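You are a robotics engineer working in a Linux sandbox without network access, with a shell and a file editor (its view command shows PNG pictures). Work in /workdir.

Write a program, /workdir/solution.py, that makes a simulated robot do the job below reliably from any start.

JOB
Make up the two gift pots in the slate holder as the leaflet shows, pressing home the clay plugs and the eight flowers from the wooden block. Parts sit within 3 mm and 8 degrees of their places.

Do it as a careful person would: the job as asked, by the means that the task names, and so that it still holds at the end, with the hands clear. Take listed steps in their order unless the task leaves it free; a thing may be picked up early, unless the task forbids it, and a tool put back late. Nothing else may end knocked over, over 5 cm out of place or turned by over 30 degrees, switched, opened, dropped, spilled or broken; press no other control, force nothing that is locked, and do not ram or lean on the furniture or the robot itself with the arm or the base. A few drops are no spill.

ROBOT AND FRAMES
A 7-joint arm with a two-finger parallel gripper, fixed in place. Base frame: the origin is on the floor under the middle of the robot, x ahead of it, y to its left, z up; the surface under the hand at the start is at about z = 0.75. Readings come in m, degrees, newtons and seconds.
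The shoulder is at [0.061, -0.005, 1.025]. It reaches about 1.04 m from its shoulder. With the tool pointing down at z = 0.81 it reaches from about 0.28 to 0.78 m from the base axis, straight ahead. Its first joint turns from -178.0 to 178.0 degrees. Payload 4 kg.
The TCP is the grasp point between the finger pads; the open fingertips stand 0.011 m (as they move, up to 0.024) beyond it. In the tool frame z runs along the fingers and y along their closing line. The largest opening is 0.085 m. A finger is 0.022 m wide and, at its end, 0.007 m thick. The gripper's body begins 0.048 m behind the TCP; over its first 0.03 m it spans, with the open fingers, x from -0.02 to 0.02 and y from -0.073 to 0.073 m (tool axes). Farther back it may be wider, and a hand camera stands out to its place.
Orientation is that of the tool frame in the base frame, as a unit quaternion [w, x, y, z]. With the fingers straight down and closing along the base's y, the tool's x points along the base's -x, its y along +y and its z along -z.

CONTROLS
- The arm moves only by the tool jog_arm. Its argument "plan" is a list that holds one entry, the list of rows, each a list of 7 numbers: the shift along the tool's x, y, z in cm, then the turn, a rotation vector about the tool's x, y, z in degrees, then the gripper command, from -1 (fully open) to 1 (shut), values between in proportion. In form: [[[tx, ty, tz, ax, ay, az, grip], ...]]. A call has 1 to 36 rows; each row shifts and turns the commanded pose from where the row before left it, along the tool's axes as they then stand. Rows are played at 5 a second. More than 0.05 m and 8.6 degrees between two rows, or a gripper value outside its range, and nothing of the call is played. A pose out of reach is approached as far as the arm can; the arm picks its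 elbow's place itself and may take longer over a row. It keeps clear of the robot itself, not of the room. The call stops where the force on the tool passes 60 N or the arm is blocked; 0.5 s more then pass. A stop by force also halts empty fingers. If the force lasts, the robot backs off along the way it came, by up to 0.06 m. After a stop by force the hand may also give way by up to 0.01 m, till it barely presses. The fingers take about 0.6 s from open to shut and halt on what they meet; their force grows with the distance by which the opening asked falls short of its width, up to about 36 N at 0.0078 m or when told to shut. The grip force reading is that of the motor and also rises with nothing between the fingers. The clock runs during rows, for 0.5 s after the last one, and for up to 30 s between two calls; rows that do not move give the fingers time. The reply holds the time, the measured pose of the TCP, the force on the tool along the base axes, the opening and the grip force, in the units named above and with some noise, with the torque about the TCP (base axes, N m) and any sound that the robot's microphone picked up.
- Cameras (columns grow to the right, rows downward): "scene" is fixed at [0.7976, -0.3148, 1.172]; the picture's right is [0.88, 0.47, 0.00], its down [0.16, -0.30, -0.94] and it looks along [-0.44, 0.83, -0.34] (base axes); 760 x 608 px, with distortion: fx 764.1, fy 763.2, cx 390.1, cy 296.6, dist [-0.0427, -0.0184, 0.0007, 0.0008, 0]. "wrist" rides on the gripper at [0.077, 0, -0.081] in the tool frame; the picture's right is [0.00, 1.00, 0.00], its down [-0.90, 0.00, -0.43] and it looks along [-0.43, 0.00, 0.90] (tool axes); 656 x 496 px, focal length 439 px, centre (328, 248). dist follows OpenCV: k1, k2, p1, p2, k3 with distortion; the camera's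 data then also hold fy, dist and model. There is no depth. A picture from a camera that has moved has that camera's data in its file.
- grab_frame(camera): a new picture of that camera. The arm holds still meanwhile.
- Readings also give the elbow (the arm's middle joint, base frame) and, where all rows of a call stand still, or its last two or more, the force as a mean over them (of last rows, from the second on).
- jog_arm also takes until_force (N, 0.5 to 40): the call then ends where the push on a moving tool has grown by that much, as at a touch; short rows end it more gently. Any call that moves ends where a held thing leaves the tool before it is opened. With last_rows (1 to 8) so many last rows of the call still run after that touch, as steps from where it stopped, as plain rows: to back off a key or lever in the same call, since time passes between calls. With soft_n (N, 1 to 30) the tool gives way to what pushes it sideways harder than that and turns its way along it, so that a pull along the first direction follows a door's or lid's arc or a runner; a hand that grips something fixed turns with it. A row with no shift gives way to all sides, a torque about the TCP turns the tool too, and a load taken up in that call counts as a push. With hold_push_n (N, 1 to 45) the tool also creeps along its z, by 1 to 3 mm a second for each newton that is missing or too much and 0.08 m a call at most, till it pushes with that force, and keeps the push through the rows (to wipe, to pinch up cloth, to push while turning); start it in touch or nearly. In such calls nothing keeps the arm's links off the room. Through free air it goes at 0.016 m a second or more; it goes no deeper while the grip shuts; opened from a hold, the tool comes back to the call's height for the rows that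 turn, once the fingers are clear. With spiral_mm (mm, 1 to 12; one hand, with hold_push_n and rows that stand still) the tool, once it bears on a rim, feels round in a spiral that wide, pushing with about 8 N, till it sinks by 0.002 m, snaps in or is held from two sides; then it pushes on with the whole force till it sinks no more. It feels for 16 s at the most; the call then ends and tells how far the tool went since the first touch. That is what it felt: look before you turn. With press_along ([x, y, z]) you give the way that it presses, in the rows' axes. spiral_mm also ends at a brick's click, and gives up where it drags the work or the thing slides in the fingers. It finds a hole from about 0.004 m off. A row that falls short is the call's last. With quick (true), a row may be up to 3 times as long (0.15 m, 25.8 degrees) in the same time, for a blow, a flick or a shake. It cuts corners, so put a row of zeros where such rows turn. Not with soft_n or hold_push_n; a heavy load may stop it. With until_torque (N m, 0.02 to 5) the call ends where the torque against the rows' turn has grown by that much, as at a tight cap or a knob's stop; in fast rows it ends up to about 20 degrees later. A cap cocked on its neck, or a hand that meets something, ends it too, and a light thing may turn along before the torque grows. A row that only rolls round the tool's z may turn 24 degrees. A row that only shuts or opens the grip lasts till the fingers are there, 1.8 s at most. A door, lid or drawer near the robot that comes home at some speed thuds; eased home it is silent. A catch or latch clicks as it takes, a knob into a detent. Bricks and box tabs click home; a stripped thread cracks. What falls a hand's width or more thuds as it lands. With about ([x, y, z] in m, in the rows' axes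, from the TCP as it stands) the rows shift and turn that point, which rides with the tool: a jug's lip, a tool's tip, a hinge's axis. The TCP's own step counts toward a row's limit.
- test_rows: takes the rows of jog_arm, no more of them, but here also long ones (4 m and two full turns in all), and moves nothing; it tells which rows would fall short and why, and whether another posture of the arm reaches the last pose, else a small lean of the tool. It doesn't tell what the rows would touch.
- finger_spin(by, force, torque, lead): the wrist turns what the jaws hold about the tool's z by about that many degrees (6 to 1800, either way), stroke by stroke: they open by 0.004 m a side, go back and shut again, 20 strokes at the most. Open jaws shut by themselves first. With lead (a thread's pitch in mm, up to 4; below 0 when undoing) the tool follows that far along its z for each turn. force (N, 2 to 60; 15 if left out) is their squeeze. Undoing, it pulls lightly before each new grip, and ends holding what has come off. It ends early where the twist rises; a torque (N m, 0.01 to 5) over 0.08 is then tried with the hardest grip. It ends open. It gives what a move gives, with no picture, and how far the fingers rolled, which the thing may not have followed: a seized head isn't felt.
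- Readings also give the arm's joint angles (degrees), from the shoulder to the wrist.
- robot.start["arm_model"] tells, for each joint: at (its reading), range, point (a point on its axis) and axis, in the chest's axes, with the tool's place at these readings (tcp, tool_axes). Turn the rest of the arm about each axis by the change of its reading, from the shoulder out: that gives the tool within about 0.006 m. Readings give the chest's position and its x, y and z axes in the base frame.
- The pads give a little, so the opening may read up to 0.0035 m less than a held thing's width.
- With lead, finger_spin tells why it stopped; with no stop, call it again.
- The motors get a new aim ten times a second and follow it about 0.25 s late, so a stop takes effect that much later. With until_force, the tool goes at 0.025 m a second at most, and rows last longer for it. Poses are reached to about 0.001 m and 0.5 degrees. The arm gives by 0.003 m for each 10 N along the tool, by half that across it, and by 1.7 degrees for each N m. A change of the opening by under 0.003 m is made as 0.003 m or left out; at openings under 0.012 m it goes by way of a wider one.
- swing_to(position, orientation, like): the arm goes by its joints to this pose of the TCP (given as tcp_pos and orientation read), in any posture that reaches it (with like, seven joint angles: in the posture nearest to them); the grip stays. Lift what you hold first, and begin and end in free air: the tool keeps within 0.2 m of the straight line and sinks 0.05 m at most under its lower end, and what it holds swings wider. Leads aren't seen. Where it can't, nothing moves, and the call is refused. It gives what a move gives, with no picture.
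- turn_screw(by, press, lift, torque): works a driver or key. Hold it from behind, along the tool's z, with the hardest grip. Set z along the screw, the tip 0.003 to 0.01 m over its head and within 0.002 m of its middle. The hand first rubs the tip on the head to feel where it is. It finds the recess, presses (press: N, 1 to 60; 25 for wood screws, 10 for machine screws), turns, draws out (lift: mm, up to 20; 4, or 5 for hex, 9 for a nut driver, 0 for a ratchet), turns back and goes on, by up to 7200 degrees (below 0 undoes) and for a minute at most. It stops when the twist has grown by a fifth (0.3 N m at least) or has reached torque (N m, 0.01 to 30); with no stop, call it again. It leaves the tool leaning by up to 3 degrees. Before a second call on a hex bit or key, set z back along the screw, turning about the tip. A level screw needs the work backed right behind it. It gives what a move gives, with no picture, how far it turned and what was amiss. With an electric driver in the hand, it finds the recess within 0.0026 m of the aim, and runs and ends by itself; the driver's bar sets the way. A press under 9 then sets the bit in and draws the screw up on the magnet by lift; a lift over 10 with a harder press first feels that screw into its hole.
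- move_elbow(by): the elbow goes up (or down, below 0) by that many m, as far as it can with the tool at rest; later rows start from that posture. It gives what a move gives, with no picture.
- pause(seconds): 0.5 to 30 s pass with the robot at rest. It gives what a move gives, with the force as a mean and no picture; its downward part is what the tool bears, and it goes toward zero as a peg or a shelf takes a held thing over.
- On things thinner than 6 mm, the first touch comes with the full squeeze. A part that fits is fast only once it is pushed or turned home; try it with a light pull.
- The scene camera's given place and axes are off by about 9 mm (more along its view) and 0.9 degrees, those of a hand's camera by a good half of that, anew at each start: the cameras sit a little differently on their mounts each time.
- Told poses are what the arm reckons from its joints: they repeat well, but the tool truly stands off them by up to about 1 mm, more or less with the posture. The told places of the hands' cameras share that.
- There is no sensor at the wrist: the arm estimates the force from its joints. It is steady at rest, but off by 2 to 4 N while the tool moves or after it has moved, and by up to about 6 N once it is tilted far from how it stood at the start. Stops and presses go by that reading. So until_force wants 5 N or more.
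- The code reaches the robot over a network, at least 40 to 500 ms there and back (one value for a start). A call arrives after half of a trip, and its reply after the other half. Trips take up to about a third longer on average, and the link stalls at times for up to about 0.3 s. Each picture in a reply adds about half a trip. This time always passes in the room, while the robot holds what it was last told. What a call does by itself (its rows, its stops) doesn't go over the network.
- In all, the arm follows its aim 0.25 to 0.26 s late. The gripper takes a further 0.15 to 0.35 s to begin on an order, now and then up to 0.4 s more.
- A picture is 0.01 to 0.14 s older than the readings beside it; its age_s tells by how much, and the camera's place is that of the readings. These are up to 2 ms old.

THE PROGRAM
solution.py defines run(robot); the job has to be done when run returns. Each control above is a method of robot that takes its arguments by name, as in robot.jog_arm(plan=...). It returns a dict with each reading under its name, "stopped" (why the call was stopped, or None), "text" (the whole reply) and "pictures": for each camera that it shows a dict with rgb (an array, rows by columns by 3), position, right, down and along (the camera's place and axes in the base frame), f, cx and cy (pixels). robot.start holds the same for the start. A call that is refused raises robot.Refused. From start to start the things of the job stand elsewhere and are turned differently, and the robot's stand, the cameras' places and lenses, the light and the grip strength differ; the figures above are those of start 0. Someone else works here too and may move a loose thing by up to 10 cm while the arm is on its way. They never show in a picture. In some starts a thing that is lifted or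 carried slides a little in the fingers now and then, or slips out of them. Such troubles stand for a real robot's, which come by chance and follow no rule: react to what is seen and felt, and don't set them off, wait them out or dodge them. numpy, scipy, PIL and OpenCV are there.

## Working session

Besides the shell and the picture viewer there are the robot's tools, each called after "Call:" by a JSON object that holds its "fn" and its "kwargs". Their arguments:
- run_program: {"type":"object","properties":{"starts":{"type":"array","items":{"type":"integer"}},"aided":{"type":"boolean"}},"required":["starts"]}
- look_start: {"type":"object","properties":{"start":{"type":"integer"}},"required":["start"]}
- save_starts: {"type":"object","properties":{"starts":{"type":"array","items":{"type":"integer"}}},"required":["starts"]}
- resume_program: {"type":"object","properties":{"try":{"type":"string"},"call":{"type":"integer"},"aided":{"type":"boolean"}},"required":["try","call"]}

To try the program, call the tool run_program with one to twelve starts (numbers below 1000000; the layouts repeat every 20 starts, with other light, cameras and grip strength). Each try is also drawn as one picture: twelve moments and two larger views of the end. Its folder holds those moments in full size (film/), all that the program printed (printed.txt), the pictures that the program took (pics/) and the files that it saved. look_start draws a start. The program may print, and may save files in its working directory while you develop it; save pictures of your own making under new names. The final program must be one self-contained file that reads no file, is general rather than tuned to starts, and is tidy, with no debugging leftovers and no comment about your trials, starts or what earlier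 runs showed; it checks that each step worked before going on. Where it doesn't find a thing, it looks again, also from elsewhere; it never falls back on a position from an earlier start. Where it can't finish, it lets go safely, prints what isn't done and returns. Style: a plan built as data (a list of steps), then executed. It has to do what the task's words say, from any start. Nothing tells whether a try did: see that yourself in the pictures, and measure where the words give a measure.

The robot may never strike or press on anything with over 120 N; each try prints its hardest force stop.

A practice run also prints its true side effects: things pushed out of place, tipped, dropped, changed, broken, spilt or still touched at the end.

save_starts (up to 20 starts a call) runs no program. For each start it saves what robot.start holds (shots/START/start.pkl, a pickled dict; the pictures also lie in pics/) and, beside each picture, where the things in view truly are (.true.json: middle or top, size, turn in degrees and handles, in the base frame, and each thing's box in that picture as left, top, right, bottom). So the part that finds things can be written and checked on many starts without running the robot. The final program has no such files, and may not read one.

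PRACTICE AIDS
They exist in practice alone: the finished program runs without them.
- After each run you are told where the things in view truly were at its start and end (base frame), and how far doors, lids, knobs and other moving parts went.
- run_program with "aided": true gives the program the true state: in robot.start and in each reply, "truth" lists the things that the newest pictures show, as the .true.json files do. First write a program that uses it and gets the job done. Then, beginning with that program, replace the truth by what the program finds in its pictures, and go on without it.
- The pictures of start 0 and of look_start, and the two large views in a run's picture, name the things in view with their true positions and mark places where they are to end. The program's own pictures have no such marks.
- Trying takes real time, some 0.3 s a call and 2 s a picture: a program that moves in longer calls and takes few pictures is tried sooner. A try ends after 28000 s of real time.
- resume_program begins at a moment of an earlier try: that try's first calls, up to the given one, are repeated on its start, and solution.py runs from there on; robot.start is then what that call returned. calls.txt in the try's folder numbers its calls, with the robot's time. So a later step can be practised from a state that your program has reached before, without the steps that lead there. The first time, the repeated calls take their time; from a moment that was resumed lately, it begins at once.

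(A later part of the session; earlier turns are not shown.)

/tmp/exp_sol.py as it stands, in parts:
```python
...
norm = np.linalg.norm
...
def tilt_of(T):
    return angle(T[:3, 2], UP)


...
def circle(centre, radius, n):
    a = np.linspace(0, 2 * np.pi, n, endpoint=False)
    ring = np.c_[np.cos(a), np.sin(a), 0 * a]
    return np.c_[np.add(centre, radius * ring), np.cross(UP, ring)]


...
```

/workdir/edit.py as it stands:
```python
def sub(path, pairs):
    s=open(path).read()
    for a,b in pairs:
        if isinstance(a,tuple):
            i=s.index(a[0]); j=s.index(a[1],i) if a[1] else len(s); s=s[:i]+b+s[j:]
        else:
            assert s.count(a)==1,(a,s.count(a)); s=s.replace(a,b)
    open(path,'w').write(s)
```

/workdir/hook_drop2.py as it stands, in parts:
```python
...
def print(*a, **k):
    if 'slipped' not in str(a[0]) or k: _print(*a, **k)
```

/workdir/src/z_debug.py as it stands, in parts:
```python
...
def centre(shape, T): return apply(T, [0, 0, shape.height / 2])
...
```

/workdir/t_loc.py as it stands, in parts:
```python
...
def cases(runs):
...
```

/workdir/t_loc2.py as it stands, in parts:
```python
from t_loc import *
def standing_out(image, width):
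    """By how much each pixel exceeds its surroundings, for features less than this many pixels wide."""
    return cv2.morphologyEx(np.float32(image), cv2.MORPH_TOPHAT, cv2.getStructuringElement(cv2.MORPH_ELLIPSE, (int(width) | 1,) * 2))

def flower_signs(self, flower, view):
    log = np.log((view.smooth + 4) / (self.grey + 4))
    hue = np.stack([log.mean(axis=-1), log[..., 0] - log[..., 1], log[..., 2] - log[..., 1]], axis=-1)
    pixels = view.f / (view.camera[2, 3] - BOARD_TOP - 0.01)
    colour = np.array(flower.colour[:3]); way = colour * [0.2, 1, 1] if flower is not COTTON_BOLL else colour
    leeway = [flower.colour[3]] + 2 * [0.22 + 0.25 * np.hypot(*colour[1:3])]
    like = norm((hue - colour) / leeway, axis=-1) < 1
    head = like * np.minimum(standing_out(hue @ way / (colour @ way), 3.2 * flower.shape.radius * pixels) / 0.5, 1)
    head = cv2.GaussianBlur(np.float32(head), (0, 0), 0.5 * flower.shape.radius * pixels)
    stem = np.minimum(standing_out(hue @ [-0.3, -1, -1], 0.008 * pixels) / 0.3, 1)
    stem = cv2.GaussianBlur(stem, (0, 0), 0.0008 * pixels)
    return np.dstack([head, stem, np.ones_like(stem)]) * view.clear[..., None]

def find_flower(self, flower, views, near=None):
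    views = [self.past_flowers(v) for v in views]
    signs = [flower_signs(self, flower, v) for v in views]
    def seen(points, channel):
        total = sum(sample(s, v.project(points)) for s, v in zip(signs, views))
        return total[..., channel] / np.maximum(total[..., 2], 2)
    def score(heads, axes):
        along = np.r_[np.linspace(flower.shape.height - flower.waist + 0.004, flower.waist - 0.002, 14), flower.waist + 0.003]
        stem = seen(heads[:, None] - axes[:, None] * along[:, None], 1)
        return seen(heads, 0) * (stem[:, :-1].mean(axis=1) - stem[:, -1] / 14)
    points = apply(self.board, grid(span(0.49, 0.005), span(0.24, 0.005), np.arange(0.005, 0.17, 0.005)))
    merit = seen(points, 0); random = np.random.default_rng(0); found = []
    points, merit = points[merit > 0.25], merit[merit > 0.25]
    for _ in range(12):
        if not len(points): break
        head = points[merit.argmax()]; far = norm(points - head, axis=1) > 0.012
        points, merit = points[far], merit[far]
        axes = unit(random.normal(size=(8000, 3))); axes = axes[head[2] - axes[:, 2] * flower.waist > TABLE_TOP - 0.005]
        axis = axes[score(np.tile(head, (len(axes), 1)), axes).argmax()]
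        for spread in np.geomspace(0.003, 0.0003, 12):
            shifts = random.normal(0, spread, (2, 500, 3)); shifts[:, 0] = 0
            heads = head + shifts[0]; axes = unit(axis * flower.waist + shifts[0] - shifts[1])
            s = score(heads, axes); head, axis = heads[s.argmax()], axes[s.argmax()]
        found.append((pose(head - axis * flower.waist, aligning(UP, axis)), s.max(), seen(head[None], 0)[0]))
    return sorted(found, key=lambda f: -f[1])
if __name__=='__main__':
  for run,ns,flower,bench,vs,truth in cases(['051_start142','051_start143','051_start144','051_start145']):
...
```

View /workdir/v/a.png

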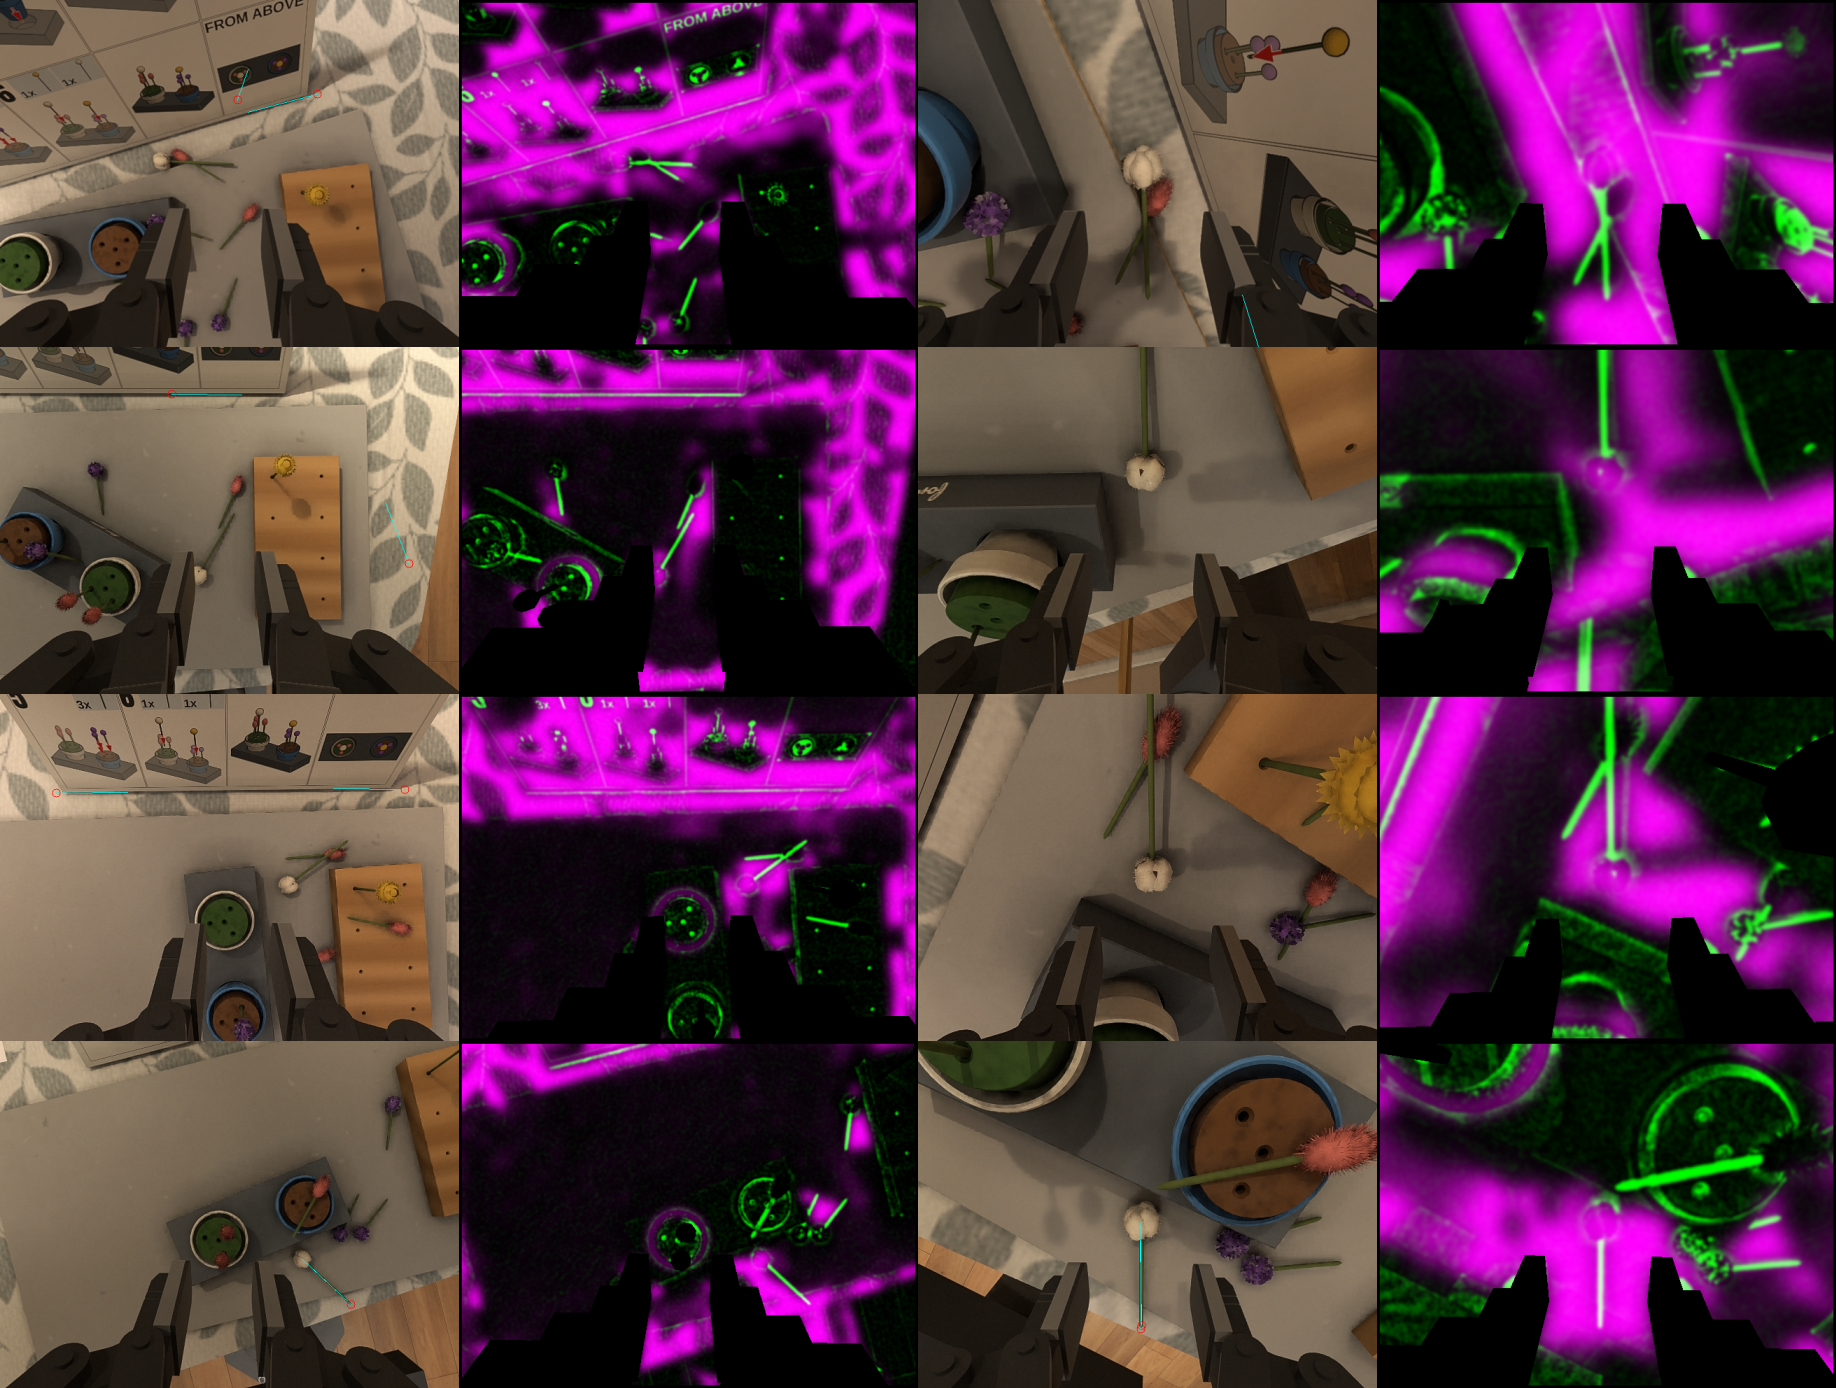

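```bash
cd /workdir && python3 - <<'EOF'
from edit import sub
sub('t_loc2.py', [(("    head = like * np.minimum", "    stem = np.minimum"), '''    r = flower.shape.radius * pixels
    tint = np.float32(hue @ way / (colour @ way))
    around = cv2.GaussianBlur(tint, (0, 0), 0.2 * r)
    ring = np.sort([np.roll(around, np.round(p[:2]).astype(int), axis=(0, 1)) for p in circle([0, 0, 0], 1.6 * r, 12)], axis=0)[-4]
    head = np.tanh(np.maximum(cv2.GaussianBlur(tint, (0, 0), 0.4 * r) - ring, 0) / 0.4) * cv2.GaussianBlur(np.float32(like), (0, 0), 0.4 * r)
'''), ("for _ in range(12):\n        if not", "for _ in range(30):\n        if not"), ("merit > 0.25], merit[merit > 0.25]", "merit > 0.15], merit[merit > 0.15]")])
EOF
python3 t_loc2.py 4; python3 t_loc2.py 3 | awk '{print $1,$2,$3,$5,$NF,$(NF-1)}' | paste - - - -
```

```text
142 142 bunny score 0.82 head 0.90 err [ 0.3  1.5 -1.7] dtilt -1.1 104 false 0.30 1.6s
142 196 bunny score 0.82 head 0.89 err [ 0.4 -0.  -3.2] dtilt 3.6 104 false 0.34 1.5s
142 251 bunny score 0.83 head 0.91 err [ 0.5  1.2 -3.2] dtilt 2.8 104 false 0.56 1.5s
142 305 stati score 0.86 head 0.93 err [ 0.3 -1.2  0.5] dtilt -6.2 84 false 0.34 1.5s
142 409 stati score 0.87 head 0.94 err [-0.3 -1.5  0.2] dtilt -6.3 84 false 0.39 1.5s
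142 508 stati score 0.87 head 0.92 err [ 1.   0.7 -1. ] dtilt 1.8 84 false 0.39 1.5s
142 599 cotto score 0.79 head 0.91 err [-1.8  2.1  2.5] dtilt -4.6 95 false 0.32 1.5s
142 654 straw score 0.73 head 0.85 err [ 1.2 -0.6  3. ] dtilt -3.2 84 false 0.62 1.5s
143 136 bunny score 0.79 head 0.89 err [-1.2 -1.5 -1.6] dtilt -1.4 85 false 0.19 1.5s
143 189 bunny score 0.80 head 0.87 err [2.9 1.2 3. ] dtilt -3.7 85 false 0.23 1.6s
143 243 bunny score 0.80 head 0.85 err [3.2 1.5 0.1] dtilt -0.5 85 false 0.23 1.6s
143 299 stati score 0.53 head 0.69 err [ 0.6 -0.7 -0.7] dtilt -0.8 31 false 0.42 1.2s
143 386 stati score 0.85 head 0.92 err [ 0.5  0.4 -2.5] dtilt -0.8 84 false 0.43 1.7s
143 442 stati score 0.86 head 0.92 err [ 0.5  0.1 -0.6] dtilt -1.7 84 false 0.34 1.6s
143 532 cotto score 0.88 head 0.91 err [-0.2  1.   2. ] dtilt -2.1 84 false 0.24 1.6s
143 593 straw score 0.81 head 0.86 err [ 1.1 -0.3  0.9] dtilt -0.4 84 false 0.41 1.6s
144 124 bunny score 0.48 head 0.56 err [ 4.7 -0.8  3.9] dtilt 6.1 59 false 0.40 1.1s
144 228 bunny score 0.53 head 0.61 err [-2.1  5.6 -2.3] dtilt -0.7 85 false 0.44 1.6s
144 319 bunny score 0.73 head 0.82 err [ 1.6 -1.2 -0.8] dtilt 2.5 85 false 0.26 1.7s
144 375 stati score 0.83 head 0.92 err [ 1.   1.5 -2.5] dtilt -18.8 84 false 0.27 1.5s
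144 453 stati score 0.45 head 0.85 err [ 4.4 18.3  5. ] dtilt 17.5 12 false 0.45 1.4s
144 543 stati score 0.87 head 0.90 err [ 0.5  1.2 -2.4] dtilt 2.0 84 false 0.43 1.5s
144 605 cotto score 0.91 head 0.95 err [-0.4  1.   0.6] dtilt -1.6 93 false 0.49 1.5s
144 716 straw score 0.77 head 0.82 err [1.8 0.7 1.9] dtilt -1.2 82 false 0.27 1.5s
145 188 bunny score 0.80 head 0.90 err [ 3.4  0.4 -0.5] dtilt 2.8 85 false 0.29 1.5s
145 282 bunny score 0.80 head 0.89 err [-2.2  1.5 -0.7] dtilt 1.9 85 false 0.37 1.5s
145 356 bunny score 0.34 head 0.45 err [ 4.8 -5.2  1.3] dtilt 3.4 83 false 0.23 0.9s
145 422 stati score 0.83 head 0.90 err [-1.2  0.1 -0.8] dtilt -3.3 84 false 0.23 1.5s
145 524 stati score 0.89 head 0.95 err [ 0.4 -0.5 -0.2] dtilt -1.0 84 false 0.29 1.5s
145 615 stati score 0.88 head 0.94 err [ 0.8 -0.4  0.2] dtilt -2.9 84 false 0.71 1.5s
145 703 cotto score 0.88 head 0.94 err [0.4 0.6 1.3] dtilt -2.3 83 false 0.54 1.6s
145 753 straw score 0.86 head 0.93 err [ 0.3 -1.2 -0.4] dtilt -1.0 37 false 0.56 1.3s
142 142 bunny 0.85 1.2s 0.30	142 196 bunny 0.84 1.2s 0.33	142 251 bunny 0.86 1.1s 0.56	142 305 stati 0.87 1.1s 0.66
142 409 stati 0.87 1.1s 0.35	142 508 stati 0.87 1.1s 0.39	142 599 cotto 0.79 1.2s 0.44	142 654 straw 0.73 1.2s 0.69
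143 136 bunny 0.81 1.1s 0.18	143 189 bunny 0.80 1.2s 0.23	143 243 bunny 0.80 1.2s 0.23	143 299 stati 0.56 1.1s 0.49
143 386 stati 0.86 1.3s 0.30	143 442 stati 0.88 1.4s 0.46	143 532 cotto 0.90 1.2s 0.24	143 593 straw 0.84 1.1s 0.35
144 124 bunny 0.54 1.1s 0.44	144 228 bunny 0.54 1.5s 0.45	144 319 bunny 0.72 1.4s 0.29	144 375 stati 0.83 1.3s 0.43
144 453 stati 0.46 1.1s 0.46	144 543 stati 0.89 1.2s 0.48	144 605 cotto 0.94 1.3s 0.50	144 716 straw 0.77 1.2s 0.63
145 188 bunny 0.83 1.3s 0.30	145 282 bunny 0.79 1.4s 0.26	145 356 bunny 0.36 0.8s 0.27	145 422 stati 0.85 1.5s 0.23
145 524 stati 0.91 1.3s 0.29	145 615 stati 0.91 1.3s 0.71	145 703 cotto 0.92 1.7s 0.74	145 753 straw 0.86 1.7s 0.70
```

```bash
cd /workdir && python3 - <<'EOF'
from edit import sub
sub('t_loc2.py', [("1.6 * r, 12)], axis=0)[-4]", "P['ring'] * (flower.shape.height - flower.waist) * pixels, 12)], axis=0)[P['rank']]"), ("/ 0.4) * cv2", "/ P['sat']) * cv2"),
 ("flower.waist - 0.002, 14), flower.waist + 0.003]", "flower.waist - P['tip'], 14), flower.waist + P['tip']]"),
 ("(stem[:, :-1].mean(axis=1) - stem[:, -1] / 14)", "(stem[:, :-2].mean(axis=1) * (1 - P['w']) + P['w'] * (stem[:, -2] - stem[:, -1]))"),
 ("def standing_out", "P=dict(ring=1.6,rank=-4,sat=0.4,tip=0.002,w=0.1)\ndef standing_out"),
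 (("if __name__", None), '''def ev(args):
    P.update(args); E=[]; bad=[]; marg=[]
    for run,ns,flower,bench,vs,truth in C:
        F=find_flower(bench,flower,vs); out=[]
        for T,s,h in F:
            c=centre(flower.shape,T); t=min(truth,key=lambda t:norm(c-t['centre']))
            e=(c-t['centre'])*1000; out.append((s,e,tilt_of(T)-t['tilt'],e@T[:3,2]))
        s,e,dt,al=out[0]
        if norm(e)>4.5 or abs(dt)>8: bad.append((run,ns[0],round(s,2),round(norm(e)),round(dt)))
        else: E.append([al,norm(e[:2]),e[2],dt]); marg.append(s)
    return args,np.sqrt(np.mean(np.square(E),axis=0)).round(2),np.sort(marg)[:4].round(2),bad
if __name__=='__main__':
    import multiprocessing as mp
    cv2.setNumThreads(0)
    C=list(cases(['051_start142','051_start143','051_start144','051_start145']))
    base=dict(P)
    V=[{**base,**d} for d in eval(sys.argv[1])]
    with mp.Pool(4) as pool:
        for r in pool.imap(ev,V): print(*r)
''')])
EOF
nproc; OMP_NUM_THREADS=1 python3 t_loc2.py "[{},dict(sat=0.2),dict(rank=-6),dict(rank=-6,sat=0.25),dict(w=0.25),dict(w=0.25,tip=0.0012),dict(ring=1.3,w=0.2),dict(ring=2,rank=-5,sat=0.3,w=0.2)]"
```

```text
2
{'ring': 1.6, 'rank': -4, 'sat': 0.4, 'tip': 0.002, 'w': 0.1} [1.28 1.43 1.3  2.66] [0.52 0.53 0.64 0.69] [('144', 375, np.float32(0.81), 3, -16), ('144', 453, np.float32(0.44), 20, 18)]
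{'ring': 1.6, 'rank': -4, 'sat': 0.2, 'tip': 0.002, 'w': 0.1} [1.16 1.25 1.44 2.48] [0.7  0.72 0.75 0.82] [('143', 532, np.float32(0.28), 221, -2), ('144', 375, np.float32(0.85), 3, -16), ('144', 453, np.float32(0.52), 21, 14), ('145', 703, np.float32(0.58), 37, -60)]
{'ring': 1.6, 'rank': -6, 'sat': 0.4, 'tip': 0.002, 'w': 0.1} [1.15 1.26 1.3  2.67] [0.7  0.73 0.77 0.77] [('143', 299, np.float32(0.63), 9, 0), ('143', 532, np.float32(0.33), 221, -7), ('144', 228, np.float32(0.7), 6, 10), ('144', 375, np.float32(0.82), 3, -16), ('144', 453, np.float32(0.5), 20, 19)]
{'ring': 1.6, 'rank': -6, 'sat': 0.25, 'tip': 0.002, 'w': 0.1} [1.03 1.12 1.39 2.55] [0.75 0.82 0.85 0.86] [('142', 599, np.float32(0.56), 11, 8), ('143', 299, np.float32(0.7), 5, 1), ('143', 532, np.float32(0.37), 226, -4), ('144', 228, np.float32(0.86), 6, 11), ('144', 375, np.float32(0.84), 3, -19), ('144', 453, np.float32(0.53), 20, 19), ('144', 605, np.float32(0.58), 127, -6), ('145', 703, np.float32(0.45), 45, -69)]
{'ring': 1.6, 'rank': -4, 'sat': 0.4, 'tip': 0.002, 'w': 0.25} [1.2  1.36 1.52 2.48] [0.48 0.49 0.63 0.66] [('144', 375, np.float32(0.77), 2, -16), ('144', 453, np.float32(0.4), 20, 16)]
{'ring': 1.6, 'rank': -4, 'sat': 0.4, 'tip': 0.0012, 'w': 0.25} [1.17 1.35 1.53 2.66] [0.46 0.46 0.58 0.63] [('144', 375, np.float32(0.73), 2, -16), ('144', 453, np.float32(0.38), 20, 16)]
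{'ring': 1.3, 'rank': -4, 'sat': 0.4, 'tip': 0.002, 'w': 0.2} [1.09 1.23 1.56 2.06] [0.56 0.65 0.67 0.69] [('143', 299, np.float32(0.26), 15, 1), ('144', 228, np.float32(0.63), 6, 11), ('144', 375, np.float32(0.72), 2, -16), ('144', 453, np.float32(0.27), 22, 14), ('145', 356, np.float32(0.43), 5, 3)]
{'ring': 2, 'rank': -5, 'sat': 0.3, 'tip': 0.002, 'w': 0.2} [1.1  1.19 1.61 2.58] [0.72 0.74 0.77 0.78] [('143', 532, np.float32(0.28), 226, 4), ('144', 375, np.float32(0.81), 3, -16), ('144', 453, np.float32(0.52), 20, 154), ('144', 605, np.float32(0.5), 128, -8), ('145', 703, np.float32(0.34), 132, -21)]
```

```bash
cd /workdir && for r in 051_start143 051_start144 051_start145; do grep -E "swivel| tip |depth|SETBACK the (stem|.*askew|.*not go|green)|^[0-9]+ hold" runs/$r/debug.txt | grep -A7 swivel | grep -v "change \[0 0 0\]" | cut -c1-150 | sed "s/^/${r: -3} /"; done | grep -v -- "--" | grep -v "swivel" | awk '!(/hold/ && $0 ~ /\] (7|8|9)[0-9.]+ truth/)' | head -70
```

```text
143 156 hold bunny tail [1.1 0.5 81.7] change [57.4 0.4 39.5] 69 truth in hand [-0.4 41.8 -80.5] mine [1.2 0.2 45.2] tilt 44
143 159 tip [323.4 233.3] [10.8 -7.6] gain 30.9 level 0.435
143 159 hold bunny tail [4.6 4.8 81.4] change [3.4 4.4 -0.3] 5.17 truth in hand [0.9 1.7 46.1] mine [2.5 2 45] tilt 8
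143 169 depth 12.7 snap 1
143 265 tip [323.  238.3] [-9.7 -1.4] gain 35.9 level 0.472
143 265 hold bunny tail [0.1 -3.6 80.4] change [0.7 -3.9 -0.1] 3.73 truth in hand [-2.2 -1.1 41.7] mine [-0.6 -1.5 44] tilt 7
143 275 depth 15.6 snap 1
143 411 tip [323.4 240. ] [-36.5   0.4] gain 24.5 level 0.406
143 411 hold statice sprig [0.9 -13.8 75.4] change [0.6 -14.3 -1.6] 13.8 truth in hand [1.8 -6 41.3] mine [0.2 -6 42.3] tilt 14
143 422 depth 14.9 snap 1
143 561 hold cotton boll [0.9 -0 109] change [-87.9 -0.1 113] 104 truth in hand [-42.1 -3 -98.6] mine [0.7 -0 57.7] tilt 129
143 564 tip [322.7 210.1] [-7.3  4.2] gain 31.8 level 0.433
143 564 hold cotton boll [-1.2 -3.4 109] change [-2 -3.3 -0.1] 2.47 truth in hand [0.5 -1.9 57.9] mine [-0.2 -1.5 57.7] tilt 3
143 573 depth 12.9 snap 1
143 612 tip [324.  215.6] [ 1.1 -4.9] gain 49.5 level 0.431
143 612 hold straw flower [2.2 1.1 104] change [2.4 0.5 -0] 1.54 truth in hand [-0.1 0.7 56] mine [1 0.5 53.8] tilt 3
143 621 depth 12.2 snap 1
144 394 tip [334.4 263.1] [-0.9 10.8] gain 20.2 level 0.433
144 394 hold statice sprig [-4.7 -0.5 77.2] change [-4.6 -0.3 -0.2] 4.42 truth in hand [0.6 0.2 42.5] mine [-2 -0.2 43.3] tilt 8
144 407 depth 18.1 snap 0
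144 575 tip [336.3 258.7] [23.3 11.5] gain 24.2 level 0.45
144 585 depth 16.1 snap 1
144 624 tip [330.2 232.9] [   4.5 -172.3] gain 87.9 level 0.116
144 624 hold cotton boll [71.7 -0.4 71.3] change [71.7 0.9 -35] 52 truth in hand [40.6 0.1 12.8] mine [31.5 -0.2 39.9] tilt 93
144 646 hold cotton boll [0.3 -1.3 106] change [-71.4 -0.9 34.9] 51.8 truth in hand [-24.1 3.3 -99.8] mine [0.1 -0.6 55.2] tilt 118
144 649 tip [330.3 232.3] [ -13.3 -175.4] gain 100 level 0.149
144 649 hold cotton boll [72.8 -5.7 69.5] change [72.5 -4.4 -36.7] 53.1 truth in hand [39.7 -2 12.2] mine [32 -2.5 39.1] tilt 93
144 673 hold cotton boll [-0.5 -5.6 106] change [-73.3 0.1 36.5] 53.5 truth in hand [-21.4 -5.6 -99.3] mine [-0.2 -2.5 55.2] tilt 116
144 676 tip [320.6 234.2] [ -86.1 -166. ] gain 74.9 level 0.0991
144 676 hold cotton boll [70 -29.6 65.2] change [70.5 -24 -40.9] 55.7 truth in hand [39.2 -10.3 13.1] mine [30.8 -13 37.2] tilt 92
144 736 tip [335.2 228.1] [38.8 -3.8] gain 47 level 0.484
144 736 hold straw flower [2.8 18.2 109] change [2.5 17.2 -1.9] 11.2 truth in hand [1.2 8.8 61.1] mine [1.1 8 59.7] tilt 12
144 744 depth 12.5 snap 1
145 211 tip [320.  249.6] [14.5 -5. ] gain 40.1 level 0.458
145 211 hold bunny tail [3.7 5.8 80.9] change [2.5 5.9 -0.4] 5.95 truth in hand [-0.7 2.6 44.6] mine [1.8 2.4 44.6] tilt 9
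145 228 depth 17.8 snap 0
145 301 tip [319.2 252.9] [6.1 7.7] gain 28.2 level 0.486
145 301 hold bunny tail [-3.1 2.2 79.8] change [-3.4 2.5 -0.1] 3.93 truth in hand [-0.2 0.7 41.6] mine [-1.2 0.9 43.4] tilt 4
145 310 depth 14.8 snap 1
145 722 tip [321.1 229.8] [-54.2  68.7] gain 4.58 level 0.359
145 722 SETBACK the stem of the cotton boll is not to be seen
145 725 tip [321.1 229.9] [-54.2  68.7] gain 4.73 level 0.378
145 725 SETBACK the stem of the cotton boll is not to be seen
```

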